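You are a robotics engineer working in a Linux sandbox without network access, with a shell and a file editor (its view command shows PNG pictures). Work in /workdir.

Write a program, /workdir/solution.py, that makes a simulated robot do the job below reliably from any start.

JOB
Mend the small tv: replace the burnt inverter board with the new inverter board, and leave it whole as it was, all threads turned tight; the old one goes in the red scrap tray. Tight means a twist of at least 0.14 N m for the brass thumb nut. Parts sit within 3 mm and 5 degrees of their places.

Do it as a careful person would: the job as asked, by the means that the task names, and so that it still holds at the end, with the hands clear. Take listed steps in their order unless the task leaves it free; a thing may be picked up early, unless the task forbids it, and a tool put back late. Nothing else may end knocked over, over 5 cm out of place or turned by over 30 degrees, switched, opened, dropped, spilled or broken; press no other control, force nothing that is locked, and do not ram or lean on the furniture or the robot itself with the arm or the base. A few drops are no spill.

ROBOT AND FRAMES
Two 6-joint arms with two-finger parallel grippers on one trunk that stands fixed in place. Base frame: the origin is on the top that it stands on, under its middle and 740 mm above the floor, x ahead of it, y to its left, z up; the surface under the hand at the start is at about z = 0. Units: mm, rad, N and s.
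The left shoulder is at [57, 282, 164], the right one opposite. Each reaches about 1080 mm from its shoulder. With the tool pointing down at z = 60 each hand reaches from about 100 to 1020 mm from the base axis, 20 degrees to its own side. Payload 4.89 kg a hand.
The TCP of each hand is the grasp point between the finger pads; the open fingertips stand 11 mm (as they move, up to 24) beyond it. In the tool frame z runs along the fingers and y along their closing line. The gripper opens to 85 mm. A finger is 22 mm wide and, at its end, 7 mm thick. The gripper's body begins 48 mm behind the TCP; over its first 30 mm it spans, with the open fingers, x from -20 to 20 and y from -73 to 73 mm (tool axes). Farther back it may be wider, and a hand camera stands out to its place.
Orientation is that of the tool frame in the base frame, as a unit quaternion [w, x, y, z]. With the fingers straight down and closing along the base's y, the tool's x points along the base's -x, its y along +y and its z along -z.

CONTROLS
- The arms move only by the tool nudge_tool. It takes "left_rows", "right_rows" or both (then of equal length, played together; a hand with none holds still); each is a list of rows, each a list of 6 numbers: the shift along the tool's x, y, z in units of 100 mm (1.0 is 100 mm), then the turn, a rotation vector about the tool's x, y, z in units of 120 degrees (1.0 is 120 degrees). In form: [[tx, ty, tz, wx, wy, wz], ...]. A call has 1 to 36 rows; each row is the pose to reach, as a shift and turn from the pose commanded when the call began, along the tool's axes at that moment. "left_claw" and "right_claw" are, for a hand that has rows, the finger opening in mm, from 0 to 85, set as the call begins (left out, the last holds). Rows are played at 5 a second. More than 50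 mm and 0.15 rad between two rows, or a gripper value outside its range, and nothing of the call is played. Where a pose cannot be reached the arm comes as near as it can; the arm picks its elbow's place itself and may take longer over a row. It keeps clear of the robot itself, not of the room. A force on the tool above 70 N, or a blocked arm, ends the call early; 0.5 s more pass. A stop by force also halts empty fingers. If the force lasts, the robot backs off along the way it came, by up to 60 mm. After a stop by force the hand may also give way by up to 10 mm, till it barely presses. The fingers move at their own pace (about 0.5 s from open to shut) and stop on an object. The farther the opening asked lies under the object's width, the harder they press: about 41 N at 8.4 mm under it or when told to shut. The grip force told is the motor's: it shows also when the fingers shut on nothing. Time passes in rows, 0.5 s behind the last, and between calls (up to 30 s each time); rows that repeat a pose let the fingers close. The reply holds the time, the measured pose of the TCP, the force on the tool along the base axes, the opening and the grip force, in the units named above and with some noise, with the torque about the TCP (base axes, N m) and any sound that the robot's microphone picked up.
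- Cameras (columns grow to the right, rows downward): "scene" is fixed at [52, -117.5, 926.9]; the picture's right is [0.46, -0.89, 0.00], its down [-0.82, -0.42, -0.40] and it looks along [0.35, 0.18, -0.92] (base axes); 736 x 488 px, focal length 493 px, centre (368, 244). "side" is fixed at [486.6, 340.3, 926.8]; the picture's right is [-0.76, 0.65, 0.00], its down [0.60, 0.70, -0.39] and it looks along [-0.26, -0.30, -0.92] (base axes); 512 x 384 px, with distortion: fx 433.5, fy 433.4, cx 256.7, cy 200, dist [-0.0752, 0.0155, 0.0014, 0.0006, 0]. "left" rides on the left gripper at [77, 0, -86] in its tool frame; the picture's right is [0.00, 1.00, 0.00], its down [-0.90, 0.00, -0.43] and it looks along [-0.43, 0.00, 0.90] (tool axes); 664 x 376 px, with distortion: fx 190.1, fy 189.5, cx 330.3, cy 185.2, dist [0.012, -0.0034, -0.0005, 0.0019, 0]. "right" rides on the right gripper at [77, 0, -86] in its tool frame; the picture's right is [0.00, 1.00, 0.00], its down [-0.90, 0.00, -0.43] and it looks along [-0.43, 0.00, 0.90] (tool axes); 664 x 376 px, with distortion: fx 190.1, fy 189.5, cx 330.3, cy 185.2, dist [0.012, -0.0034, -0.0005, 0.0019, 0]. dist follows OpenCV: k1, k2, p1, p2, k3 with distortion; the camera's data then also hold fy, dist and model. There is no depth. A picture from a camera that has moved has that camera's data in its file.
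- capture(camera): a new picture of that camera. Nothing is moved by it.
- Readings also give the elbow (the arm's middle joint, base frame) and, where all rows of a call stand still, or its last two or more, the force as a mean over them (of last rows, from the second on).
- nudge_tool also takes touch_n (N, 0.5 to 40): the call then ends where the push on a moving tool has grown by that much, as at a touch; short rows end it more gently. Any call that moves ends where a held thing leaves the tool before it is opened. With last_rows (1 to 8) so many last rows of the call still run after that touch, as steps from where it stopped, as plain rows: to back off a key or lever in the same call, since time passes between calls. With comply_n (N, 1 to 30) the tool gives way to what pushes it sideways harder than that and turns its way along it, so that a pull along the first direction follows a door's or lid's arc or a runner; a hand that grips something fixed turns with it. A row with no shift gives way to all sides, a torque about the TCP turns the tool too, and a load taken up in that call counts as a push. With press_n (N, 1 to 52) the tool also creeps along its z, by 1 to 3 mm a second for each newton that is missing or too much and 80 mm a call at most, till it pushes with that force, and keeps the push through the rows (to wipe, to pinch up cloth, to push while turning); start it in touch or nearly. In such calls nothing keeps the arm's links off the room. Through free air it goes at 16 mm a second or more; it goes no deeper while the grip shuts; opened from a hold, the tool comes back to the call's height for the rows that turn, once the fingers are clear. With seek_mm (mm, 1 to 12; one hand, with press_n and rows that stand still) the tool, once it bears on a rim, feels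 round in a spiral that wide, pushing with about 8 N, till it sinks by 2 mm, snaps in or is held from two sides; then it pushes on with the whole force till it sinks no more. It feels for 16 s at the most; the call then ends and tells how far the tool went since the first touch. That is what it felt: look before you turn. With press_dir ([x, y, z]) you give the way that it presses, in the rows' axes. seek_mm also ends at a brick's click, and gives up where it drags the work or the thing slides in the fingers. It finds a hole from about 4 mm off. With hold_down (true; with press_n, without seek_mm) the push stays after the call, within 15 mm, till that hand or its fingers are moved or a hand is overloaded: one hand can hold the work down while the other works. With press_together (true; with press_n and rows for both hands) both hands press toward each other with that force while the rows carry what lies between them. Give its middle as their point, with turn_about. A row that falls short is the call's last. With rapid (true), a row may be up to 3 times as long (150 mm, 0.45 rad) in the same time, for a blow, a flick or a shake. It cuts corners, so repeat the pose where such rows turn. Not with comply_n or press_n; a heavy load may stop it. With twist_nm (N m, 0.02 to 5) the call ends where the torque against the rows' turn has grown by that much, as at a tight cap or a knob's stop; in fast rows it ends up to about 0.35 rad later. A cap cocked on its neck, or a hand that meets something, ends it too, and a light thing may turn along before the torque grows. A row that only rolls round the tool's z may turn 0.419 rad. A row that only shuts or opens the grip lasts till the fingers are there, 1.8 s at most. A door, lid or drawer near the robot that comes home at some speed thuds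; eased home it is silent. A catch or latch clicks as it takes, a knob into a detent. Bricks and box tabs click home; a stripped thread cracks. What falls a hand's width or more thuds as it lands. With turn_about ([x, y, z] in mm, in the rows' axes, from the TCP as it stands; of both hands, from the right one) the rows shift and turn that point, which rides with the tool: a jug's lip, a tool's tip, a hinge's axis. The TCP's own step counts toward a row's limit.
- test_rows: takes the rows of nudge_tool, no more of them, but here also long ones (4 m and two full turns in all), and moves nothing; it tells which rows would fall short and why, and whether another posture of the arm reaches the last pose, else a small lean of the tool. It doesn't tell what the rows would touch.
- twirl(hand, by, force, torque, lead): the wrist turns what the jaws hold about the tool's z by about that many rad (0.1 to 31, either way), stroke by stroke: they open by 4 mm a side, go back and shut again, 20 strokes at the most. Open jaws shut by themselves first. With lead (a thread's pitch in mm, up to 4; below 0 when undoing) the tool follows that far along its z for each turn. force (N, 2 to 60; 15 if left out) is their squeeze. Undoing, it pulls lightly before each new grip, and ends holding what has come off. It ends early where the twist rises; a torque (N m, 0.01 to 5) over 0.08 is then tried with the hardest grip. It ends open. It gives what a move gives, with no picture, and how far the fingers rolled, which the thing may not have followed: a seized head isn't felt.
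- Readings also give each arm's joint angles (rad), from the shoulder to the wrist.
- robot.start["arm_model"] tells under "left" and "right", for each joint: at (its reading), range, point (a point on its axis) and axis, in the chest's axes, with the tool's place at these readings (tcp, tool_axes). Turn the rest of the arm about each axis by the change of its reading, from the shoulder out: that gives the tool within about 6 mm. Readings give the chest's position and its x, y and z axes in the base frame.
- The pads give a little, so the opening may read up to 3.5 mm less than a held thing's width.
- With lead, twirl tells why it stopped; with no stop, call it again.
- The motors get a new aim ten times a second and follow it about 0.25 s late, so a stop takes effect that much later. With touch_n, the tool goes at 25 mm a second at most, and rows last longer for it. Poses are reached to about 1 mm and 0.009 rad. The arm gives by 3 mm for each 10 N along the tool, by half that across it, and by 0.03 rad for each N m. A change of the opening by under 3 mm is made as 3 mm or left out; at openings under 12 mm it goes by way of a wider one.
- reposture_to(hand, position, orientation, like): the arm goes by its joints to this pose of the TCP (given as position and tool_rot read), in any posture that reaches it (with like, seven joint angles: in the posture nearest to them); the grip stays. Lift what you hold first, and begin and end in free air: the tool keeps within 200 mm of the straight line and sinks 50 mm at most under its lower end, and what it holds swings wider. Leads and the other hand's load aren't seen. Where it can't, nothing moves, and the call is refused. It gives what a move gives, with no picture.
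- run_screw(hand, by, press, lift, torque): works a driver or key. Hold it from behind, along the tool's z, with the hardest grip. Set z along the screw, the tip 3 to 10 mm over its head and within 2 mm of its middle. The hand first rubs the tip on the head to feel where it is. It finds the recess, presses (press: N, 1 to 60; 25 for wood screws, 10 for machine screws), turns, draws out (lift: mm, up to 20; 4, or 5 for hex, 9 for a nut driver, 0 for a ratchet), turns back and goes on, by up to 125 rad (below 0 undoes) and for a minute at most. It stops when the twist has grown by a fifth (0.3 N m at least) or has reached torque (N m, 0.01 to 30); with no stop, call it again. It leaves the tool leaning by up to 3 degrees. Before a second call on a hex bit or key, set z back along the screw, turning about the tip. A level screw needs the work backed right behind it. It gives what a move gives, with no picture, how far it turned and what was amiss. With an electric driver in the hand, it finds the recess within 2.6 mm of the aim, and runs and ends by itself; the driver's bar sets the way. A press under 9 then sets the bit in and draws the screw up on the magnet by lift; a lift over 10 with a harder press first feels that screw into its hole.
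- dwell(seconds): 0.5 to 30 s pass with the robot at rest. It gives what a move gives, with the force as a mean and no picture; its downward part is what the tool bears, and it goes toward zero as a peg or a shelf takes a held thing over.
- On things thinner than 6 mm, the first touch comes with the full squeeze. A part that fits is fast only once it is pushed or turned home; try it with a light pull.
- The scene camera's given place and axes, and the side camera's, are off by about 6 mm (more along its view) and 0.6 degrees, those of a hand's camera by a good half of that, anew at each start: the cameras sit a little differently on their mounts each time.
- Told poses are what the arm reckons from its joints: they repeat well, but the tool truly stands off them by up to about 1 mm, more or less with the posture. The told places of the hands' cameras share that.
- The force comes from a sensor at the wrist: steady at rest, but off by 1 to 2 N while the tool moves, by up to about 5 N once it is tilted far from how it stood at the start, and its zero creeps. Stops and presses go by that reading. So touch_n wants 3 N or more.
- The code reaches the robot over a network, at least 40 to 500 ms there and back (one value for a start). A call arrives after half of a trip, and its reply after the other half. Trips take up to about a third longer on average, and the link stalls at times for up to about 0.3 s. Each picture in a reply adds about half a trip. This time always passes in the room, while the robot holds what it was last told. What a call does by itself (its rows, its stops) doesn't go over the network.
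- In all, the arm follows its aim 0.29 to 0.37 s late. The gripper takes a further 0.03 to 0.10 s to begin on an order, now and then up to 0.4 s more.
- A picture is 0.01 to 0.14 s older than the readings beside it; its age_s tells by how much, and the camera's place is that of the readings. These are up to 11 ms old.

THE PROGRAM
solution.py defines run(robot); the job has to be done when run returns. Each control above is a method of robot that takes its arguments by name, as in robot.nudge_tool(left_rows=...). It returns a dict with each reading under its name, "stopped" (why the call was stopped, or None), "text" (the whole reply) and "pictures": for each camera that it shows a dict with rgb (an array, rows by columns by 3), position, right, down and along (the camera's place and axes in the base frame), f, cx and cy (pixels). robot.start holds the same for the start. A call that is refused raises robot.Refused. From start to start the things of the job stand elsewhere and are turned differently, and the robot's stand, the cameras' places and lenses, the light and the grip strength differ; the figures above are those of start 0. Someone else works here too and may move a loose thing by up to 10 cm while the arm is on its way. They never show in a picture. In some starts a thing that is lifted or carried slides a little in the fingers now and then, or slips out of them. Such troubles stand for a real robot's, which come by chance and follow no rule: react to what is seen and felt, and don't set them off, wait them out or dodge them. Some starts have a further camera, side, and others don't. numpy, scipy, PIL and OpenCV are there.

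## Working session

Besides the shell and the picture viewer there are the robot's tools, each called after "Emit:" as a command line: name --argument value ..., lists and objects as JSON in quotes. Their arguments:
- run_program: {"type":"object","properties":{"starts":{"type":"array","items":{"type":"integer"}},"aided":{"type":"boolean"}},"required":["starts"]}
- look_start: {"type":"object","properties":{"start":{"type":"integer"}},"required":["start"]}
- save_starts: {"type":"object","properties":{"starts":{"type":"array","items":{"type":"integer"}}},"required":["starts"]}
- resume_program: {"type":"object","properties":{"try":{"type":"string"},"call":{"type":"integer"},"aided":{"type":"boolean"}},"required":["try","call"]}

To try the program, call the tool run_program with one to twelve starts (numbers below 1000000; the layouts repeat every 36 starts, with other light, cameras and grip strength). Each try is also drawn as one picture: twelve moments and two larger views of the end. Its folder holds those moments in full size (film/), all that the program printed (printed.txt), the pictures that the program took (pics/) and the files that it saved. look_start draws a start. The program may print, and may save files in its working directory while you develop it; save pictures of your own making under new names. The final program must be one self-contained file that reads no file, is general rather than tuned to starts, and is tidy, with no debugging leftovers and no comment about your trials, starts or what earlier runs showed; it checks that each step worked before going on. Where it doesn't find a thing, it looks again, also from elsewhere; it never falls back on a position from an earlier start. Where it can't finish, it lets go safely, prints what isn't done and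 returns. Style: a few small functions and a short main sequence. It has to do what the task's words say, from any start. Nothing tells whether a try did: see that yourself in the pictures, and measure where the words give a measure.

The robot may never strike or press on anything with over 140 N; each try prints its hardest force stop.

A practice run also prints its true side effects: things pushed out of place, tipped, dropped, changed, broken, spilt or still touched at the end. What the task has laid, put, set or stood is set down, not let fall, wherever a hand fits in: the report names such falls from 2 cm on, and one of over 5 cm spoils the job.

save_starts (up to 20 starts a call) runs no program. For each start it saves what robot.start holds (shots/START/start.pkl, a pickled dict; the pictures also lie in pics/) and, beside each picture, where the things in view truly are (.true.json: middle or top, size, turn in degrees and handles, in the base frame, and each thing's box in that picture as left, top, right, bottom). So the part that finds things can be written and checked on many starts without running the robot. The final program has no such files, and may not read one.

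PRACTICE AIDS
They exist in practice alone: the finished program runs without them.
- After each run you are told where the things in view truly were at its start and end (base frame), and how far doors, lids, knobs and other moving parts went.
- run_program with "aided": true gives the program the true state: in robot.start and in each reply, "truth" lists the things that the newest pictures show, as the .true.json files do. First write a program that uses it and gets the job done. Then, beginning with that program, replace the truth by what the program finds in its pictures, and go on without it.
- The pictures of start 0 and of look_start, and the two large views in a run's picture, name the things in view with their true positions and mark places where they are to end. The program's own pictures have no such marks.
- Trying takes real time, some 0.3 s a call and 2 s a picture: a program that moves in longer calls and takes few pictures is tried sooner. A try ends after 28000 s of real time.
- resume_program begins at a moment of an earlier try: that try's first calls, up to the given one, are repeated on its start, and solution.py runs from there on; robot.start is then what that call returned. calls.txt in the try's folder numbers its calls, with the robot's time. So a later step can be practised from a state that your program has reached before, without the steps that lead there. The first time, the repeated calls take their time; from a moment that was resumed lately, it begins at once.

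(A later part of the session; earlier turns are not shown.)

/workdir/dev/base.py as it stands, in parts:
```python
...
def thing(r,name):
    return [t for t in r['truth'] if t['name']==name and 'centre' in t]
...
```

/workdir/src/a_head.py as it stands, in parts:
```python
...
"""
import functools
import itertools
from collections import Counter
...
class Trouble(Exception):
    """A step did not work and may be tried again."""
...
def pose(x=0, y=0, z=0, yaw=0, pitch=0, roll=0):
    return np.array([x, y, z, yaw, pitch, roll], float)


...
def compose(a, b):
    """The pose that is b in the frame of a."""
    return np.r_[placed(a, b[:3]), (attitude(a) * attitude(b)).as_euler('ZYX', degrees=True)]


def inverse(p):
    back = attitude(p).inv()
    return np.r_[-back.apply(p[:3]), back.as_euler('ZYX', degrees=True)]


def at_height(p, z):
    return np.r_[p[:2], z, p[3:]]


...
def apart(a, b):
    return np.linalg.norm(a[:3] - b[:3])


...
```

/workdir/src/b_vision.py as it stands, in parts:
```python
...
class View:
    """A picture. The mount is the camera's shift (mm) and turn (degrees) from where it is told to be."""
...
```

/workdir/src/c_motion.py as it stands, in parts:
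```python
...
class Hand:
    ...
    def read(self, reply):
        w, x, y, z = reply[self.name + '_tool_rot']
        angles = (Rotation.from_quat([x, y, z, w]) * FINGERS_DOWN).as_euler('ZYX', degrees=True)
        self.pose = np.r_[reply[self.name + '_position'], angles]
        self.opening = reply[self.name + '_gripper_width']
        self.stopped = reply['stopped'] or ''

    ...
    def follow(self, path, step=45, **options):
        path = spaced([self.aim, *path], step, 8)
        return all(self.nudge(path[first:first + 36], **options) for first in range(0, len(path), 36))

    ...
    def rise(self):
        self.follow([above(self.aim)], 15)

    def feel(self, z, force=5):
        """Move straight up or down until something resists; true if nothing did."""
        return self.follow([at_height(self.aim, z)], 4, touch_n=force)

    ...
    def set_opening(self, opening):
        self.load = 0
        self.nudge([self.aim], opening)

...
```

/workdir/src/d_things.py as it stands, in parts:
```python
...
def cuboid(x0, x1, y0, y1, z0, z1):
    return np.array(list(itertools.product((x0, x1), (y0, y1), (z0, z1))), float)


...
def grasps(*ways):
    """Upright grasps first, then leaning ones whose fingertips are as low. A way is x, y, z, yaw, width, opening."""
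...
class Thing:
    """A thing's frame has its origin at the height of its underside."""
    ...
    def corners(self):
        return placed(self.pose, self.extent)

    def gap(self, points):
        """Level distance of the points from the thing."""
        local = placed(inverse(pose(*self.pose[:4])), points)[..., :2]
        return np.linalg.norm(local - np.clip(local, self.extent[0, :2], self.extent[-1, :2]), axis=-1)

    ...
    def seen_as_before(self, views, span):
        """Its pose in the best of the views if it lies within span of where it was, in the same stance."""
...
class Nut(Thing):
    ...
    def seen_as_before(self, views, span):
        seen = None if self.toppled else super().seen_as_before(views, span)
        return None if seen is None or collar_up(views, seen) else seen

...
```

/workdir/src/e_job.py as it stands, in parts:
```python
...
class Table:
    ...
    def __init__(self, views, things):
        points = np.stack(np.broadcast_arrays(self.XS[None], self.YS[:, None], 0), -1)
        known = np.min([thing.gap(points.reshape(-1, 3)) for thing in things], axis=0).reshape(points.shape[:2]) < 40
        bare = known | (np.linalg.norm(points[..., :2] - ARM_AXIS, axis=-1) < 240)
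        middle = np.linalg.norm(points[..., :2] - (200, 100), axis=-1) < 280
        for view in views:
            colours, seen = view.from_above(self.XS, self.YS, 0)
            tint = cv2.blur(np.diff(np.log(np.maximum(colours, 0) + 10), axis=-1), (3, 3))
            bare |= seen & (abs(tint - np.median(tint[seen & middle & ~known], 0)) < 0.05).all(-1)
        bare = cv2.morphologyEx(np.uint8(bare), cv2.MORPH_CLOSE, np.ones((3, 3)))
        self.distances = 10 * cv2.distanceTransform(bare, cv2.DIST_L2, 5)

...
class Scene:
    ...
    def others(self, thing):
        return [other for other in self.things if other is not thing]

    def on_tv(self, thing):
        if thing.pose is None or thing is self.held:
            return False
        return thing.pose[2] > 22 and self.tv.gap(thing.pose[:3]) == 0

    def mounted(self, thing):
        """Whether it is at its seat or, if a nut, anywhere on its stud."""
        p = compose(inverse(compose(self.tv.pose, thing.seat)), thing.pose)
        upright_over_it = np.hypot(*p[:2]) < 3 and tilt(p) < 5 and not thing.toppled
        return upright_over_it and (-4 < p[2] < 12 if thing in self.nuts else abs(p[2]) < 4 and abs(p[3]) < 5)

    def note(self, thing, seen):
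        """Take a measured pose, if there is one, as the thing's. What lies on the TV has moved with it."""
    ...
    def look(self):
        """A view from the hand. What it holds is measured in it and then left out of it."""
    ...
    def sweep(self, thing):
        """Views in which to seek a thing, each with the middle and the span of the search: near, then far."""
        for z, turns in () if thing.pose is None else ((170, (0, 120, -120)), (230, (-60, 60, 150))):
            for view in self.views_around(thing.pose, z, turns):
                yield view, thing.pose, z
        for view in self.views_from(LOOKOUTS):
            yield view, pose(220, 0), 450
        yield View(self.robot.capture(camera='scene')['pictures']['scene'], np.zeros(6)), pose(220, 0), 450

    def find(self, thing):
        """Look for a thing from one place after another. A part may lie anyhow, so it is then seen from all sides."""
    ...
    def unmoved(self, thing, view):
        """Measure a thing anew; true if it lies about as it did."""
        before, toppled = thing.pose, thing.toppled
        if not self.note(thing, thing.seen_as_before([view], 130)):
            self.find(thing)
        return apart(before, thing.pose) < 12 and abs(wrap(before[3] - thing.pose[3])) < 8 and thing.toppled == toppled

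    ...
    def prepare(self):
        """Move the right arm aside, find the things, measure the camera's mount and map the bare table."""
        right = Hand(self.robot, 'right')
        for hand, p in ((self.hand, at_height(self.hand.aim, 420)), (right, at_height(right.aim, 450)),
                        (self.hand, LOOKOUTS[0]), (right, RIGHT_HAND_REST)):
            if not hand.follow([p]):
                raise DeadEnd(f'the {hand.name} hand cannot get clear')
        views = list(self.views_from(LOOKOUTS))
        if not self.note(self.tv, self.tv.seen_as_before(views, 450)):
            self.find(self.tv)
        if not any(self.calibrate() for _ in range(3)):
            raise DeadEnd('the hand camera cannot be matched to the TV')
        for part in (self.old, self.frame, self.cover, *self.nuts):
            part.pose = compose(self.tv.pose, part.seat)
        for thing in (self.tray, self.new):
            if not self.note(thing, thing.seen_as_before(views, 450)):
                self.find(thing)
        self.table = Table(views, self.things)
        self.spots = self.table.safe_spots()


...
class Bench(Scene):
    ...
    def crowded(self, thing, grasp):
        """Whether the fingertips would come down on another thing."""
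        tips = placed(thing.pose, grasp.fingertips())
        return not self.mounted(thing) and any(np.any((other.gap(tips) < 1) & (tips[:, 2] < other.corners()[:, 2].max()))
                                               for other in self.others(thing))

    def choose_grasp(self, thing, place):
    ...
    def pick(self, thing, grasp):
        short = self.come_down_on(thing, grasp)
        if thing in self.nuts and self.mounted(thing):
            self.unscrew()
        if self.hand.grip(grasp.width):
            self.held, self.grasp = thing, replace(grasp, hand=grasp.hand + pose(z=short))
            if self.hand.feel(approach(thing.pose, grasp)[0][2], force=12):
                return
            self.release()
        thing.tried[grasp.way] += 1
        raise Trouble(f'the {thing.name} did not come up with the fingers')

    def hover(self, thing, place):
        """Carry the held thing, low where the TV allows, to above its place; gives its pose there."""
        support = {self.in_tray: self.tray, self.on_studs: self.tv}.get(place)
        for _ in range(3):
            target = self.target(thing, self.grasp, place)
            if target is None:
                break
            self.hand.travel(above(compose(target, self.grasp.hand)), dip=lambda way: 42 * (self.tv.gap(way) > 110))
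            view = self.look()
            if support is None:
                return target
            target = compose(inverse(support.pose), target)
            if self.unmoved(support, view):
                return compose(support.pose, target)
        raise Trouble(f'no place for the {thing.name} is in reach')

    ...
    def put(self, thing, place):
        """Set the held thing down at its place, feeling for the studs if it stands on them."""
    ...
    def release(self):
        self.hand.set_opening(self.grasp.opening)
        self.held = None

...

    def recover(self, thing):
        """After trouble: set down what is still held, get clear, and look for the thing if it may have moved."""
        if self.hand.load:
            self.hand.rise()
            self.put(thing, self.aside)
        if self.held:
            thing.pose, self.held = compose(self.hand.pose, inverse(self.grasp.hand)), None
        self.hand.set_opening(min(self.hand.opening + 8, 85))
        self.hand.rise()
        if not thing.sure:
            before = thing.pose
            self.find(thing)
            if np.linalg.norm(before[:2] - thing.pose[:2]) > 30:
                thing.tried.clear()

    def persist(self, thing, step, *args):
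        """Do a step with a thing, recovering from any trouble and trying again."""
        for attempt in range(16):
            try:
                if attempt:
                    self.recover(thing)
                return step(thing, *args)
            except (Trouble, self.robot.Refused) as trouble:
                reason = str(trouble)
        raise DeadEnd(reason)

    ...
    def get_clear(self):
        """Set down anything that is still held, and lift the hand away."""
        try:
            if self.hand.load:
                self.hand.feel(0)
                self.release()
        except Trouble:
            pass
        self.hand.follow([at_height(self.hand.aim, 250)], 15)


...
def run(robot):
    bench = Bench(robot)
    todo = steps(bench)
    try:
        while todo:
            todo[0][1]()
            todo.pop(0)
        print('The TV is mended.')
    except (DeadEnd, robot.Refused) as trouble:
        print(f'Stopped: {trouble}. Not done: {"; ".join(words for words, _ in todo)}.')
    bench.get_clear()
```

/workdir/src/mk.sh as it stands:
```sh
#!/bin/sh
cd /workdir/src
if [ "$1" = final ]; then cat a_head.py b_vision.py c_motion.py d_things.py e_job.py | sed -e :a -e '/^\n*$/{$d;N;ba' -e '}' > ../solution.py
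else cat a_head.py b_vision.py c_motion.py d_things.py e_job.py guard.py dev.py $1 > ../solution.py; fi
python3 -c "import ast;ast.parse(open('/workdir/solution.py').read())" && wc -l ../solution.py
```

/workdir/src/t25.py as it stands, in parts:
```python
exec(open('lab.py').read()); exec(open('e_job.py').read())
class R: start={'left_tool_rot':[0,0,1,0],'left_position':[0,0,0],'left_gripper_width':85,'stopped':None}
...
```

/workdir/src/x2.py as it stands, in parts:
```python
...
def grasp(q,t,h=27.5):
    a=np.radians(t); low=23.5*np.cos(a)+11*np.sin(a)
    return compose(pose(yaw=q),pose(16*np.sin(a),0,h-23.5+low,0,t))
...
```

```bash
cd /workdir/src; cat c_motion.py d_things.py
```

```text
# ---------------------------------------------------------------- moving

ARM_AXIS = np.array([60.0, 420.0])  # the left arm swings about this upright
ARM_OFFSET = 127                    # its hand stands this far to the side of its plane
INNER_LANE = 275                    # nearest to the upright that the hand can go at any yaw
NARROW_SWING = 20
WRIST_RANGE = 160
SHUT_FINGERTIPS = 24                # how far they stand beyond the TCP
HOVER = 108                         # at this height what the hand carries clears the TV
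OVER_ALL = 330                      # at this height the hand clears the leaflet
FINGERS_DOWN = Rotation.from_euler('y', 180, degrees=True)


def polar(p):
    """Bearing and distance from the left arm's upright."""
    x, y = p[:2] - ARM_AXIS
    return np.degrees(np.arctan2(y, x)), np.hypot(x, y)


def neutral_yaw(p):
    """The left hand's yaw at this place with its wrist in the middle of its range."""
    bearing, distance = polar(p)
    return bearing + np.degrees(np.arcsin(ARM_OFFSET / max(distance, 2 * ARM_OFFSET)))


def wrist(p):
    return wrap(p[3] - neutral_yaw(p))


def above(p):
    return at_height(p, max(HOVER, p[2]))


def route(a, b):
    """Waypoints of the left hand. It leans as little as it can on the way, and makes wide swings
    close to its base, clear of the post and the leaflet."""
    start, end = (np.array([*polar(p), p[2], wrist(p), *p[4:]]) for p in (a, b))
    lean = np.clip(0, *np.sort([a[4:], b[4:]], axis=0))
    corners = [np.r_[p[:4], lean] for p in (start, end)]
    swing = abs(end[0] - start[0]) - NARROW_SWING
    if swing > 0:
        lane = max(INNER_LANE, min(start[1], end[1]) - 8 * swing)
        corners[1:1] = [np.r_[p[0], lane, p[2:]] for p in corners]
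    path = np.vstack([start, *(np.linspace(p, q, 10) for p, q in zip(corners, corners[1:])), end])
    bearing = np.radians(path[:, 0])
    path[:, :2] = ARM_AXIS + path[:, 1:2] * np.c_[np.cos(bearing), np.sin(bearing)]
    path[:, 3] += [neutral_yaw(p) for p in path]
    return path


def spaced(path, step, turn):
    """Poses along the path, at most step mm and turn degrees apart, without its first."""
    path = np.array(path)
    path[:, 3] = np.unwrap(path[:, 3], period=360)
    change = np.diff(path, axis=0)
    turn /= 1 + abs(path[:, 4]).max() / 120  # yaw and roll add up once the hand is pitched
    effort = np.maximum(np.linalg.norm(change[:, :3], axis=1) / step, np.linalg.norm(change[:, 3:], axis=1) / turn)
    marks = np.r_[0, np.cumsum(effort + 1e-6)]
    wanted = np.linspace(0, marks[-1], int(marks[-1]) + 2)[1:]
    return np.array([np.interp(wanted, marks, column) for column in path.T]).T


class Hand:
    """One arm. It keeps both the pose that is measured and the aim from which rows count."""

    def __init__(self, robot, name):
        self.robot, self.name = robot, name
        self.mount = np.zeros(6)
        self.load = 0  # the width of what it holds
        self.read(robot.start)
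        self.aim = self.pose

    def read(self, reply):
        w, x, y, z = reply[self.name + '_tool_rot']
        angles = (Rotation.from_quat([x, y, z, w]) * FINGERS_DOWN).as_euler('ZYX', degrees=True)
        self.pose = np.r_[reply[self.name + '_position'], angles]
        self.opening = reply[self.name + '_gripper_width']
        self.stopped = reply['stopped'] or ''

    def rows(self, path):
        to_tool = (attitude(self.aim) * FINGERS_DOWN).inv()
        rows, turn = [], np.zeros(3)
        for p in path:
            short = (to_tool * attitude(p) * FINGERS_DOWN).as_rotvec(degrees=True)
            long = short * (1 - 360 / max(np.linalg.norm(short), 1e-9))
            turn = min(short, long, key=lambda option: np.linalg.norm(option - turn))
            rows.append([*(to_tool.apply(p[:3] - self.aim[:3]) / 100).tolist(), *(turn / 120).tolist()])
        return rows

    def nudge(self, path, opening=None, **options):
        """Play these poses as rows; true if the last was reached."""
        if opening is not None:
            options[self.name + '_claw'] = opening
        reply = self.robot.nudge_tool(**{self.name + '_rows': self.rows(path)}, **options)
        self.read(reply)
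        reached = not self.stopped and 'out of reach' not in reply['text']
        if reached:
            error = self.pose - path[-1]
            self.aim = path[-1] + 0.25 * np.r_[error[:3], wrap(error[3:])]
        elif "row's line" in self.stopped:
            self.aim = min(spaced([self.aim, *path], 0.2, 8), key=lambda p: apart(p, self.pose))
        else:
            self.aim = self.pose
        if self.load and (self.opening < self.load - 4 or 'left the tool' in self.stopped):
            self.load = 0
            raise Trouble('a part slipped out of the fingers')
        return reached

    def follow(self, path, step=45, **options):
        path = spaced([self.aim, *path], step, 8)
        return all(self.nudge(path[first:first + 36], **options) for first in range(0, len(path), 36))

    def go(self, path, **options):
        """Follow a path gently with a load, and by feel when empty and low; true if its end was reached."""
        if not self.load and path[:, 2].min() < OVER_ALL:
            options['touch_n'] = 10
        return self.follow(path, 15 if self.load else 45, **options)

    def travel(self, target, dip=None, **options):
        """Go to a target, on the way lower by what dip gives for each point of the route if the arm can."""
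        path = route(self.aim, target)
        if dip:
            low = path.copy()
            low[2:-2, 2] -= dip(path[2:-2, :3])
            path = low if self.can_follow(low) else path
        if not self.go(path, **options):
            raise Trouble(f'the {self.name} hand did not get where it was sent: {self.stopped or "out of reach"}')

    def rise(self):
        self.follow([above(self.aim)], 15)

    def feel(self, z, force=5):
        """Move straight up or down until something resists; true if nothing did."""
        return self.follow([at_height(self.aim, z)], 4, touch_n=force)

    def can_follow(self, path, *then):
        rows = self.rows([*spaced(path, 85, 40), *then])
        try:
            return 'fall short' not in self.robot.test_rows(**{self.name + '_rows': rows})['text']
        except self.robot.Refused:
            return False

    def can_reach(self, target):
        """Whether the hand can travel to above the target and come down to it."""
        descent = np.linspace(above(target), target, 7)[1:]
        return abs(wrist(target)) < WRIST_RANGE and self.can_follow(route(self.aim, above(target)), *descent)

    def set_opening(self, opening):
        self.load = 0
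        self.nudge([self.aim], opening)

    def grip(self, width):
        """Close on something of this width; true if it is there."""
        self.set_opening(max(width - 10, 0))
        self.load = width if abs(self.opening - width) < 4 else 0
        return self.load > 0

    def twirl(self, **options):
        """Turn a nut; gives the angle that the fingers rolled."""
        reply = self.robot.twirl(hand=self.name, **options)
        self.read(reply)
        self.aim = self.pose
        return abs(reply['fingers rolled'])

    def look(self):
        view = View(self.robot.capture(camera=self.name)['pictures'][self.name], self.mount)
        view.hide_fingers(self.pose[:3], self.opening)
        return view


# ---------------------------------------------------------------- the things

STUD = 52  # from the middle of the stack to each stud

# How a plate may come to lie, and the first guesses around a rough pose from which a fit begins.
STANCES = [pose(z=z, pitch=pitch, roll=roll) for z in (0, 18, 36, 54) for pitch in range(-24, 25, 12)
           for roll in range(-40, 41, 20) if z + 10 > 1.05 * abs(pitch) + 0.42 * abs(roll)]
SHIFTS = [pose(x, yaw=yaw) for x in (0, -3, 3) for yaw in (0, 180)]


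def cuboid(x0, x1, y0, y1, z0, z1):
    return np.array(list(itertools.product((x0, x1), (y0, y1), (z0, z1))), float)


@dataclass
class Grasp:
    hand: np.ndarray  # the hand's pose in the thing's frame
    width: float
    opening: float
    way: tuple = ()   # alike for grasps that put the fingertips at the same places

    def fingertips(self):
        across = [side * (self.opening / 2 + thickness) for side in (1, -1) for thickness in (0, 7)]
        return placed(self.hand, np.array(list(itertools.product((-11, 0, 11), across, [-21]))))


def grasps(*ways):
    """Upright grasps first, then leaning ones whose fingertips are as low. A way is x, y, z, yaw, width, opening."""
    options = []
    for lean, way, flip in itertools.product((0, 20, 35, 48), ways, (0, 180)):
        c, s = np.cos(np.radians(lean)), np.sin(np.radians(lean))
        hand = compose(pose(*way[:3], way[3] + flip), pose(16 * s, 0, 23 * (c - 1) + 11 * s, pitch=lean))
        options.append(Grasp(hand, *way[4:], way))
    return tuple(options)


@dataclass(eq=False)
class Thing:
    """A thing's frame has its origin at the height of its underside."""
    name: str
    shape: np.ndarray        # the edges that it is known by
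    extent: np.ndarray       # the corners of a box around it
    symmetry: float = 360    # the turn after which it looks the same
    grasps: tuple = ()       # the first is the one to mount it with
    seat: np.ndarray = None  # its pose in the TV's frame when mounted
    pose: np.ndarray = None
    sure: bool = True        # false from the time that fingers go for it until it is seen again
    toppled: int = 0         # degrees by which it lies turned over
    twin: 'Thing' = None     # what it could be mistaken for
    tried: Counter = field(default_factory=Counter)  # ways of grasping it since it was last set down

    def corners(self):
        return placed(self.pose, self.extent)

    def gap(self, points):
        """Level distance of the points from the thing."""
        local = placed(inverse(pose(*self.pose[:4])), points)[..., :2]
        return np.linalg.norm(local - np.clip(local, self.extent[0, :2], self.extent[-1, :2]), axis=-1)

    def guesses(self, rough):
        """First guesses around the rough poses, but for those where its twin lies."""
        taken = [] if self.twin is None or self.twin.pose is None else [self.twin.pose]
        return [compose(p, shift) for p in rough if all(apart(p, q) > 18 for q in taken) for shift in SHIFTS]

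    def seen_as_before(self, views, span):
        """Its pose in the best of the views if it lies within span of where it was, in the same stance."""
        around, found = pose(220, 50) if self.pose is None else self.pose, []
        for view in views:
            rough = [around, *search(self.shape, view, around, span, [around * (0, 0, 1, 0, 1, 1)])]
            seen = best_fit(self.shape, [view], self.guesses(rough), (20, 20, 8, 8))
            if seen is not None and abs(seen[2] - around[2]) < 15:
                found.append((agreement(self.shape, view, seen),
                              fit(self.shape, [view], [at_height(seen, around[2])], (20, 20, 0, 8))))
        return max(found, key=lambda entry: entry[0], default=(0, None))[1]

    def glimpsed(self, views, around, span):
        """The pose that all the views agree on if it lies within span of a place, in any stance."""
        slack = (20, 20, 15, 10, 10, 10)
        found = [best_fit(self.shape, [view], self.guesses(search(self.shape, view, around, span, STANCES, 8)), slack)
                 for view in views]
        return best_fit(self.shape, views, self.guesses(p for p in found if p is not None), slack)

    def examined(self, views, rough):
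        """Its pose by close views from several sides."""
        return self.glimpsed(views, rough, 40)

    def seen_in_hand(self, view, expected):
        """Its pose in the fingers, where it may have slid and tipped."""
        for pitch in (0, -8, 8, -16, 16):
            starts = [compose(expected, pose(x, pitch=pitch)) + pose(z=z)
                      for x in (0, -3, 3) for z in (0, 3, -3, -6, -9)]
            seen = best_fit(self.shape, [view], starts, (5, 5, 3, 3, 3))
            if seen is not None:
                return seen
        return expected


def television():
    """Its frame stands midway between the studs; it is known by its blue and its orange board."""
    boards = np.vstack([box(-139.8, -10.2, 62.7, 132.5, 35.1, BLUE), box(19.7, 139.6, 62.9, 132.9, 34.9, WARM)])
    return Thing('TV', boards, cuboid(-170, 170, -55, 155, 0, 30))


def scrap_tray():
    return Thing('scrap tray', box(-95, 95, -60, 60, 23, RED, wall=8), cuboid(-95, 95, -60, 60, 0, 25), 180)


def inverter(burnt):
    """It is held by its transformer; its connector lies towards +x, as the label in the TV asks."""
    edges = [box(-61.7, 61.7, -24.65, 24.65, 1.2, OLIVE if burnt else GREEN),
             box(27, 36, -12, 12, 8, LIGHT),
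             *(ring(x, 0, 3, 1.2, ANY) for x in (-STUD, STUD)),
             *(ring(-31, y, 3.5, 12.5, LIGHT if burnt else ANY) for y in (-8, 8))]
    if not burnt:
        edges.append(box(-16.1, 16.1, -9.3, 9.3, 12.7, WARM, wall=8))
    return Thing('burnt board' if burnt else 'new board', np.vstack(edges), cuboid(-62, 62, -25, 25, 0, 15), 360,
                 grasps((0, 0, 26.3, 0, 26, 40), (0, 0, 26.3, 90, 32, 37)), pose(z=37))


def insulating_frame():
    """It is held across its sides or, where these are not free, by one side or one end."""
    edges = [box(-62, 62, -25, 25, 15, ANY, wall=15), box(-42, 42, -21, 21, 15, ANY),
             *(ring(x, 0, 3.2, 15, DARK) for x in (-STUD, STUD))]
    ways = [*((x, 0, 22.8, 0, 50, 59) for x in (0, -35, 35)), *((0, y, 27, 0, 4, 18) for y in (-23, 23)),
            *((x, 0, 26, 90, 20, 30) for x in (-STUD, STUD))]
    return Thing('insulating frame', np.vstack(edges), cuboid(-62, 62, -25, 25, 0, 15), 180, grasps(*ways), pose(z=38.6))


def steel_cover():
    """It is held by the tabs in the middle of its sides, or by one of them."""
    edges = [box(-62, 62, -25, 25, 1.2, ANY), *(ring(x, 0, 3.2, 1.2, ANY) for x in (-STUD, STUD)),
             *(box(x - 1.2, x + 1.2, y - 6.45, y + 6.45, 1.2, DARK) for x in range(-30, 31, 6) for y in (-10, 10))]
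    ways = [(0, 0, 22.3, 0, 50, 59), *((0, y, 26, 0, 1, 16) for y in (-24.4, 24.4)),
            *((x, 0, 22.3, 0, 50, 59) for x in (-15, 15))]
    return Thing('steel cover', np.vstack(edges), cuboid(-62, 62, -25, 25, 0, 11), 180, grasps(*ways), pose(z=53.6))


# A thumb nut is a knurled disc on a collar. Each is a radius and two heights from the middle of the disc.
KNURL, COLLAR = (11.1, -4.5, 4.5), (5.5, -8.5, -4.5)
NUT_MIDDLE = {0: 8.5, 90: 11.1, 180: 4.5}  # its height above what the nut lies on, by how far that has toppled
NUT_RIM, NUT_HOLE = ring(0, 0, 11.3, 12.8, WARM, wall=3), ring(0, 0, 2.5, 12.8, DARK)
NUT_GRASPS = grasps(*((x, y, 25.7, yaw, 22, 33) for x, y, yaw in [
    (0, 0, 0), (0, 0, 90), (-6, 0, 0), (6, 0, 0), (0, -6, 90), (0, 6, 90), (0, 0, 45), (0, 0, -45)]))
RIM_GRASPS = grasps(*((x, 0, 27, 0, 22, 31) for x in (0, -7, 7)), *((-2, y, 27, 90, 13, 23) for y in (0, -7, 7)))


def quarter_turn(toppled, lean, hold):
    """The grasps in which a toppled nut is taken at this lean, and set down leaning the other way."""
    return [Grasp(compose(pose(z=NUT_MIDDLE[stance], pitch=pitch), hold), 22, 33)
            for stance, pitch in ((toppled, lean), (toppled - 90, -41))]


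# The nut is held so near to the fingers' ends that their corners stay off the table. From its rim, it
# settles upright after half of a quarter turn.
QUARTER_TURNS = {180: [quarter_turn(180, 41, pose(-6.8, 0, 21.8))],
                 90: [quarter_turn(90, 0, pose(3, 0, 18.5, yaw)) for yaw in (0, 180)]}


def brass(view, around, span, step):
    """On a level grid around a place: its points, how brassy they look, and whether their colour tells."""
    xs, ys = around[:2, None] + np.arange(-span, span, step)
    colours, seen = view.from_above(xs, ys, around[2])
    red, green, blue = np.moveaxis(np.log(np.maximum(colours, 0) + 6), -1, 0)
    share = np.clip((green - blue - 0.5) / 0.4, 0, 1) * np.clip((0.32 - abs(red - green - 0.2)) / 0.08, 0, 1)
    points = np.stack(np.broadcast_arrays(xs[None], ys[:, None], around[2]), -1)
    return points, share * seen, seen & ((colours[..., 0] < 240) | (share > 0.5))


def silhouette(middle, blur, eye, points):
    """How far a nut with this middle, grown by some blur, covers each of the points as seen from the eye."""
    eye, points = placed(inverse(middle), eye), placed(inverse(middle), points.reshape(-1, 3))
    rays, cover = points - eye, 0
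    nearest = -(rays[:, :2] @ eye[:2]) / (rays[:, :2] ** 2).sum(1)
    for radius, *heights in np.array([KNURL, COLLAR]) + (blur, -blur, blur):
        ends = np.sort((np.array(heights)[:, None] - eye[2]) / rays[:, 2], axis=0)
        passing = np.linalg.norm(eye[:2] + np.clip(nearest, *ends)[:, None] * rays[:, :2], axis=1)
        cover = np.maximum(cover, np.clip(0.5 + (radius - passing) / 2, 0, 1))
    return cover


def outlined_middle(views, rough):
    """The pose of a nut's middle with which its silhouettes cover the brass near a rough place, or None."""
    patches = [(view.picture['position'], *brass(view, rough, 22, 1)) for view in views]

    def misfit(p):
        miss = np.concatenate([(silhouette(pose(*p[:5]), p[5], eye, points) - share.ravel()) * told.ravel()
                               for eye, points, share, told in patches])
        return miss * np.where(miss > 0, 0.6, 1)

    starts = [(0, 5), *((yaw, pitch) for pitch in (40, 88) for yaw in range(0, 360, 60))]
    best = min((least_squares(misfit, np.r_[rough[:3], start, 0], x_scale=(1, 1, 1, 10, 10, 1), max_nfev=15)
                for start in starts), key=lambda result: result.cost)
    covered = 2 * best.cost < 0.25 * sum(share.sum() for _, _, share, _ in patches) and abs(best.x[5]) < 2.5
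    return pose(*best.x[:5]) if covered else None


def collar_up(views, at):
    """Whether the hole of a nut at this pose stands above its rim, as it does when the nut is upside down."""
    rim = fit(NUT_RIM, views, [at] * len(views), (3, 3, 3))
    return fit(NUT_HOLE, views, [rim] * len(views), (0, 0, 5))[2] > rim[2] + 1.1


def heading(p):
    """The direction in which a pose's upright leans."""
    x, y, _ = attitude(p).apply((0, 0, 1))
    return np.degrees(np.arctan2(y, x))


class Nut(Thing):
    """Once it has toppled, its pose is that of the spot under it, with the collar towards -x if it is on its rim."""

    def __init__(self, x):
        super().__init__('thumb nut', np.vstack([NUT_RIM, NUT_HOLE]), cuboid(-12, 12, -12, 12, 0, 13), 1,
                         NUT_GRASPS, pose(x, 0, 54.8))

    def topple(self, angle):
        self.toppled = angle
        self.symmetry, self.grasps = (360, RIM_GRASPS) if angle == 90 else (1, NUT_GRASPS)

    def seen_as_before(self, views, span):
        seen = None if self.toppled else super().seen_as_before(views, span)
        return None if seen is None or collar_up(views, seen) else seen

    def glimpsed(self, views, around, span):
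        """The middle of the best blob of brass."""
        blobs = []
        for z in range(5, 70, 8):
            points, shares, _ = zip(*(brass(view, at_height(around, z), span, 2) for view in views))
            blob = np.subtract(*(cv2.GaussianBlur(np.mean(shares, 0), (0, 0), sigma) for sigma in (3, 7)))
            blobs.append((blob.max(), pose(*points[0].reshape(-1, 3)[blob.argmax()])))
        strength, middle = max(blobs, key=lambda entry: entry[0])
        return middle if strength > 0.15 else None

    def examined(self, views, rough):
        """Its pose by its silhouettes in close views, from which it also learns how far it has toppled."""
        rough = self.glimpsed(views, rough, 90) if len(views) > 1 else None
        middle = None if rough is None else outlined_middle(views, rough)
        if middle is None:
            return None
        slanted = middle if tilt(middle) < 90 else compose(middle, pose(roll=180))
        starts = [compose(p, pose(z=-NUT_MIDDLE[0])) for p in (pose(*middle[:3]), slanted)]
        seen = best_fit(self.shape, views, starts, (5, 5, 5, 0, 15, 15))
        if seen is not None and tilt(seen) < 60 and not collar_up(views, seen):
            self.topple(0)
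            if tilt(seen) > 12:
                return pose(*seen[:3], heading(seen), tilt(seen))
            return fit(self.shape, views, starts[:1] * len(views), (5, 5, 5))
        self.topple(90 if tilt(slanted) > 55 else 180)
        return pose(*middle[:2], middle[2] - NUT_MIDDLE[self.toppled], heading(middle))

    def seen_in_hand(self, view, expected):
        """Its pose in the fingers. Only a clear slide downwards can be told from this one view."""
        edges = np.vstack([ring(0, 0, 11.1, 12.8, WARM, wall=9), NUT_HOLE])
        starts = [] if self.toppled else [expected - pose(z=z) for z in (0, 3, 6, 9)]
        seen = best_fit(edges, [view], starts, (0.5, 0.5, 4))
        return seen if seen is not None and seen[2] < expected[2] - 2.3 else expected
```

```bash
cd /workdir/src; python3 - <<'EOF'
import re
p='e_job.py'; s=open(p).read()
def rep(a,b):
    global s
    assert s.count(a)==1,(s.count(a),a)
    s=s.replace(a,b)
rep("middle = np.linalg.norm(points[..., :2] - (200, 100), axis=-1) < 280",
    "middle = np.linalg.norm(points[..., :2] - (200, 100), axis=-1) < 280")
rep("""            yield view, pose(220, 0), 450
        yield View(self.robot.capture(camera='scene')['pictures']['scene'], np.zeros(6)), pose(220, 0), 450
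""","""            yield view, WORKSPACE, WORKSPAN
        yield View(self.robot.capture(camera='scene')['pictures']['scene'], np.zeros(6)), WORKSPACE, WORKSPAN
""")
rep("self.tv.seen_as_before(views, 450)","self.tv.seen_as_before(views, WORKSPAN)")
rep("thing.seen_as_before(views, 450)","thing.seen_as_before(views, WORKSPAN)")
rep("""    def on_tv(self, thing):
        if thing.pose is None or thing is self.held:
""","""    def under(self, p):
        \"\"\"The TV or the tray, if this pose is over one of them.\"\"\"
        return next((support for support in (self.tv, self.tray) if support.gap(p[:3]) == 0), None)

    def on_tv(self, thing):
        if thing.pose is None or thing is self.held:
""")
rep("""        return not self.mounted(thing) and any(np.any((other.gap(tips) < 1) & (tips[:, 2] < other.corners()[:, 2].max()))
                                               for other in self.others(thing))
""","""        hits = [(other.gap(tips) < 1) & (tips[:, 2] < other.corners()[:, 2].max()) for other in self.others(thing)]
        return np.any(hits) and not self.mounted(thing)
""")
rep("""        support = {self.in_tray: self.tray, self.on_studs: self.tv}.get(place)
        for _ in range(3):""","""        for _ in range(3):""")
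rep("""            view = self.look()
            if support is None:
                return target
""","""            view, support = self.look(), self.under(target)
            if support is None:
                return target
""")
rep("""        self.release()
        self.hand.rise()
        if not self.note(thing, thing.seen_as_before([self.look()], 20)):
            self.find(thing)
        if apart(thing.pose, target) > 15 or place == self.on_studs and not self.mounted(thing):
            thing.tried[self.grasp.way] += 1
            raise Trouble(f'the {thing.name} did not stay at its place')
        thing.tried.clear()
""","""        self.release()
        self.hand.rise()
        if not self.lies_at(thing, target) or place == self.on_studs and not self.mounted(thing):
            thing.tried[self.grasp.way] += 1
            raise Trouble(f'the {thing.name} did not stay at its place')
        thing.tried.clear()

    def lies_at(self, thing, target):
        \"\"\"Look whether a thing lies where it was set down, and what it was set on has stayed under it.\"\"\"
        view, support = self.look(), self.under(target)
        steady = support is None or self.unmoved(support, view)
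        if not self.note(thing, thing.seen_as_before([view], 20)):
            self.find(thing)
        return steady and apart(thing.pose, target) < 15
""")
rep("""        \"\"\"After trouble: set down what is still held, get clear, and look for the thing if it may have moved.\"\"\"""",
    """        \"\"\"After trouble: set down what is still held, get clear, and look for what may have moved.\"\"\"""")
rep("""            if np.linalg.norm(before[:2] - thing.pose[:2]) > 30:
                thing.tried.clear()
""","""            if np.linalg.norm(before[:2] - thing.pose[:2]) > 30:
                thing.tried.clear()
""")
open(p,'w').write(s)
p='d_things.py'; s=open(p).read()
rep("STUD = 52  # from the middle of the stack to each stud\n",
    "STUD = 52                                 # from the middle of the stack to each stud\n"
    "WORKSPACE, WORKSPAN = pose(220, 50), 480  # the middle of what the left hand can reach, and how far it spreads\n")
rep("pose(220, 50) if self.pose is None","WORKSPACE if self.pose is None")
open(p,'w').write(s)
EOF
cat dev.py dev3.py dev4.py guard.py sum.sh; grep -h -i "tv\b.*moved\|moved.*tv" -r /workdir/runs/*/log.txt | head; ls /workdir/runs | tail -5; ls /workdir/runs/$(ls /workdir/runs | tail -1)
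```

```text
LOG=open('log.txt','w')
G=[None]; DEPTH=[0]; B=[None]
def log(*a): print(f"[{G[0]._n:3d} {G[0].last['clock']:6.1f}]"+'  '*DEPTH[0],*a,file=LOG,flush=True)
NAMES={'TV':'small television','scrap tray':'red scrap tray','burnt board':'burnt inverter board','new board':'new inverter board','insulating frame':'insulating frame','steel cover':'steel cover','thumb nut':'brass thumb nut'}
def show(a):
    if isinstance(a,Thing): return a.name+str(a.pose)
    if isinstance(a,Grasp): return 'G'+str(a.hand)
    if isinstance(a,View): return 'view'
    if isinstance(a,(tuple,list)): return ' '.join(map(show,a))
    return getattr(a,'__name__',None) or str(a)
def true(th,p=None):
    ts=G[0].seen.get(NAMES[th.name],[]); p=th.pose if p is None else p
    if not ts or p is None: return ''
    t=min(ts,key=lambda t:np.linalg.norm(np.array(t['centre'][:2])-p[:2]))
    return f"true {[round(x) for x in t['centre']]} {t['yaw']:.0f} tilt {t['tilt']}"
def trace(cls,name,post=None,pre=True):
    f=getattr(cls,name,None)
    if f is None: return
    @functools.wraps(f)
    def g(self,*a,**k):
        if pre: log(name,*map(show,a),k or ''); DEPTH[0]+=1
        try: r=f(self,*a,**k)
        except Exception as e:
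            if not hasattr(e,'told'): log('!!',name,type(e).__name__,e); e.told=1
            raise
        finally:
            if pre: DEPTH[0]-=1
        if post: log(name,'->',post(self,r,*a,**k))
        return r
    setattr(cls,name,g)
for n in ('prepare','find'): trace(Scene,n)
for n in ('bring','pick','put','recover','tighten','unscrew','fasten','turn_up'): trace(Bench,n)
trace(Scene,'calibrate',lambda s,r:f'{r} mount {np.round(s.hand.mount,2).tolist()}')
def seen_post(th,r,vs,*a):
    return f'{th.name} {r} '+('' if r is None else f'agree {[round(float(agreement(th.shape,v,r)),2) for v in vs]} ')+true(th,r)
trace(Thing,'seen_as_before',seen_post,False); trace(Thing,'examined',seen_post,False)
trace(Nut,'examined',lambda th,r,vs,a:f'{th.name} toppled {th.toppled} {r} views {len(vs)} {true(th,r)}',False)
trace(Nut,'seen_in_hand',lambda th,r,v,e:f'{th.name} {r} moved {np.r_[compose(inverse(e),r)]} {true(th,r)}',False)
_collar=collar_up
def collar_up(*a):
    r=_collar(*a)
    if r: log('collar up')
    return r
_reach=Hand.can_reach; MISS=[0]
def can_reach(s,t):
    r=_reach(s,t)
    if not r and abs(t[4])>15: log('X no reach',t,f'wrist {wrist(t):.0f}',G[0].reply['text'][:150].replace('\n',' '))
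    return r
Hand.can_reach=can_reach
trace(Thing,'seen_in_hand',lambda th,r,v,e:f'{th.name} {r} moved {np.r_[compose(inverse(e),r)]} agree {agreement(th.shape,v,r):.2f} {"NONE" if r is e else ""} {true(th,r)}',False)
trace(Hand,'look',lambda s,r:f'hand {s.pose} open {s.opening}',False)
trace(Bench,'choose_grasp',lambda s,r,*a:show(r),False)
trace(Bench,'hover',lambda s,r,*a:show(r),False)
trace(Bench,'come_down_on',lambda s,r,*a:f'{r:.1f} at {s.hand.pose}',False)
trace(Bench,'lower',lambda s,r,*a:f'{r:.1f} at {s.hand.pose} F {G[0].last["left_force"]}',False)
trace(Bench,'is_down',lambda s,r,*a:f'{r} {TOUCH[0]}',False)
TOUCH=[None]
trace(Hand,'grip',lambda s,r,o:f'{o} {s.opening}',False)
trace(Hand,'twirl',lambda s,r,**k:f'{k} rolled {r} at {s.pose} open {s.opening} {s.stopped[:90]}',False)
_init=Hand.nudge
def _nudge(s,*a,**k):
    try: r=_init(s,*a,**k)
    except Trouble: log('SLIP',s.pose,s.opening,s.stopped[:80]); raise
    if "row's line" in s.stopped: TOUCH[0]=s.pose
    if not r and ("row's line" not in s.stopped or k.get('touch_n')==10) or 'seek_mm' in k: log('nudge',k,s.pose,' | '.join(l for l in G[0].reply['text'].split('\n') if not l.startswith(('left_','right_','chest','clock')))[:400])
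    return r
Hand.nudge=_nudge
_binit=Bench.__init__
def binit(s,r): _binit(s,r); B[0]=s
Bench.__init__=binit
_run=run
def run(robot):
    g=G[0]=Guard(robot,2500,3300)
    try: _run(g)
    except SystemExit as e: print('EXIT',e)
    except Exception:
        import traceback; traceback.print_exc(file=LOG); print(traceback.format_exc()[-600:])
    print('clock',g.last['clock'],'real',round(time.time()-g._t))
# practice only: let parts fall on purpose, to exercise the recovery
RNG=[None]; PLAN=[None]; DONE=set(); CHANCE=0.6
_pick=Bench.pick
@functools.wraps(_pick)
def pick(s,thing,grasp):
    if RNG[0] is None: RNG[0]=np.random.default_rng(int(abs(s.tv.pose[:2]).sum()*1000))
    key=(id(thing),s.new.pose[2]>30)
    PLAN[0]=None
    if key not in DONE:
        DONE.add(key)
        if RNG[0].random()<CHANCE: PLAN[0]=[RNG[0].choice(['lift','travel','travel','travel','travel']),RNG[0].uniform(.1,1)]
    return _pick(s,thing,grasp)
Bench.pick=pick
_follow=Hand.follow
def follow(s,path,step=45,**k):
    kind='lift' if k.get('touch_n')==12 else 'travel' if not k.get('touch_n') else ''
    if not (s.load and PLAN[0] and PLAN[0][0]==kind): return _follow(s,path,step,**k)
    p=spaced([s.aim,*path],step,8); n=max(1,int(len(p)*PLAN[0][1])); PLAN[0]=None; w=s.load
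    _follow(s,p[:n],step,**k)
    s.load=0; s.nudge(p[n:n+2] if len(p)>n else [s.aim],w+5); s.nudge([s.aim]*2,w-10)
    log('DROP',kind,B[0].held.name,s.pose,'in TV frame',compose(inverse(B[0].tv.pose),s.pose)[:4])
    raise Trouble('dropped on purpose')
Hand.follow=follow
# practice only: let one nut fall on purpose, then fasten it again
def steps(b):
    def toss():
        rng=np.random.default_rng(int(abs(b.tv.pose[:2]).sum()*1000)); nut=b.nuts[rng.integers(2)]
        for i in range(4):
            g,_=b.choose_grasp(nut,b.aside); b.pick(nut,g)
            b.hand.travel(compose(b.tv.pose,pose(np.sign(nut.seat[0])*rng.uniform(60,92),rng.uniform(0,10),108))*(1,1,1,0,0,0)+pose(yaw=b.hand.aim[3]))
            b.hand.set_opening(28); b.hand.set_opening(14); log('DROP')
            b.recover(nut)
            if nut.toppled or tilt(nut.pose)>5: break
        b.persist(nut,b.fasten)
    return [('prepare',b.prepare),('toss',toss)]

import time, pickle
np.set_printoptions(suppress=True, precision=1, linewidth=200)
class Guard:
    def __init__(s,robot,calls=900,secs=2400):
        s._r=robot; s.start=robot.start; s.Refused=robot.Refused; s._c=calls; s._t=time.time(); s._s=secs; s._n=0; s.spent={}; s.truth={}; s.last=robot.start; s.note(robot.start)
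    def note(s,r):
        seen={}
        for t in r.get('truth',[]):
            if 'centre' in t: seen.setdefault(t['name'],[]).append(t)
        s.truth.update(seen); s.seen=seen
    def __getattr__(s,name):
        def f(**kw):
            s._n+=1
            if s._n>s._c or time.time()-s._t>s._s: raise SystemExit('budget')
            t=time.time(); r=getattr(s._r,name)(**kw); a=s.spent.setdefault(name,[0,0.]); a[0]+=1; a[1]+=time.time()-t
            if name=='capture': s.note(r)
            if 'clock' in r: s.last=r
            s.reply=r
            return r
        return f
    def report(s): print('real',round(time.time()-s._t),{k:(v[0],round(v[1])) for k,v in s.spent.items()})
#!/bin/sh
for r in "$@"; do printf "== $r: "; sed 's/  */ /g' ../runs/$r/log.txt | grep -E "DROP|SLIP|!!|examined|Traceback|nudge \{('touch_n': 1|\})" | grep -v "dropped on purpose" | sed -E 's/^\[ ?([0-9]+) [0-9. ]*\] */\1 /; s/DROP (\w+) ([a-z ]+) \[.*in TV frame \[ ?([-0-9]+)\S* ([-0-9]+).*/DROP \1 \2 (\3,\4)/; s/examined -> ([a-z ]+?) toppled ([0-9]+).*true \[[-0-9]+, [-0-9]+, ([-0-9]+)\] \S+ tilt ([0-9]+)/ex \2 true z\3 t\4/; s/examined -> thumb nut toppled ([0-9]+).*/ex \1/; s/examined -> [a-z ]+\[.*true \[[-0-9]+, [-0-9]+, ([-0-9]+)\] \S+ tilt ([0-9]+)/ex z\1 t\2/; s/examined -> [a-z ]+None/ex None/; s/!! \w+ Trouble (the|a) /!/; s/SLIP.*/SLIP/; s/thumb |insulating |steel |fingers |something //g' | cut -c1-60 | tr '\n' ';'; echo; done
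024_start92
024_start93
024_start94
024_start96
024_start97
calls.txt
film
film.png
log.txt
pics
printed.txt
solution.py
```

```bash
cd /workdir/src; python3 - <<'EOF'
p='e_job.py'; s=open(p).read()
def rep(a,b):
    global s
    assert s.count(a)==1,(s.count(a),a)
    s=s.replace(a,b)
rep("np.linalg.norm(points[..., :2] - (200, 100), axis=-1) < 280","np.linalg.norm(points - WORKSPACE[:3], axis=-1) < 280")
a=s.index("    def recover(self, thing):"); b=s.index("    def persist(")
s=s[:a]+'''    def recover(self, thing):
        """After trouble: get clear, look for what may have moved, and set down what is still held."""
        if not self.hand.load:
            if self.held:
                thing.pose, self.held = compose(self.hand.pose, inverse(self.grasp.hand)), None
            self.hand.set_opening(min(self.hand.opening + 8, 85))
        self.hand.rise()
        self.note(self.tv, self.tv.seen_as_before([self.look()], 130))
        if self.held:
            self.put(thing, self.aside)
        elif not thing.sure:
            before = thing.pose
            self.find(thing)
            if np.linalg.norm(before[:2] - thing.pose[:2]) > 30:
                thing.tried.clear()

'''+s[b:]
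rep('''        """Set down anything that is still held, and lift the hand away."""
        try:
            if self.hand.load:
                self.hand.feel(0)
                self.release()
        except Trouble:
            pass
        self.hand.follow([at_height(self.hand.aim, 250)], 15)
''','''        """Set down anything that is still held, and lift the hand away."""
        if self.hand.load:
            with contextlib.suppress(Trouble):
                self.hand.feel(0)
            self.release()
        self.hand.follow([at_height(self.hand.aim, max(self.hand.aim[2], 250))], 15)
''')
rep('''    except (DeadEnd, robot.Refused) as trouble:
        print(f'Stopped: {trouble}. Not done: {"; ".join(words for words, _ in todo)}.')
    bench.get_clear()''','''    except (DeadEnd, Trouble, robot.Refused) as trouble:
        print(f'Stopped: {trouble}. Not done: {"; ".join(words for words, _ in todo)}.')
    finally:
        bench.get_clear()''')
open(p,'w').write(s)
p='a_head.py'; s=open(p).read()
rep("import functools\n","import contextlib\nimport functools\n")
open(p,'w').write(s)
p='d_things.py'; s=open(p).read()
rep("""    return Thing('insulating frame', np.vstack(edges), cuboid(-62, 62, -25, 25, 0, 15), 180, grasps(*ways), pose(z=38.6))""",
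"""    return Thing('insulating frame', np.vstack(edges), cuboid(-62, 62, -25, 25, 0, 15), 180,
                 grasps(*ways), pose(z=38.6))""")
open(p,'w').write(s)
EOF
awk 'length>120{print FILENAME": "FNR": "length}' a_head.py b_vision.py c_motion.py d_things.py e_job.py; ./mk.sh
```

```text
1237 ../solution.py
```

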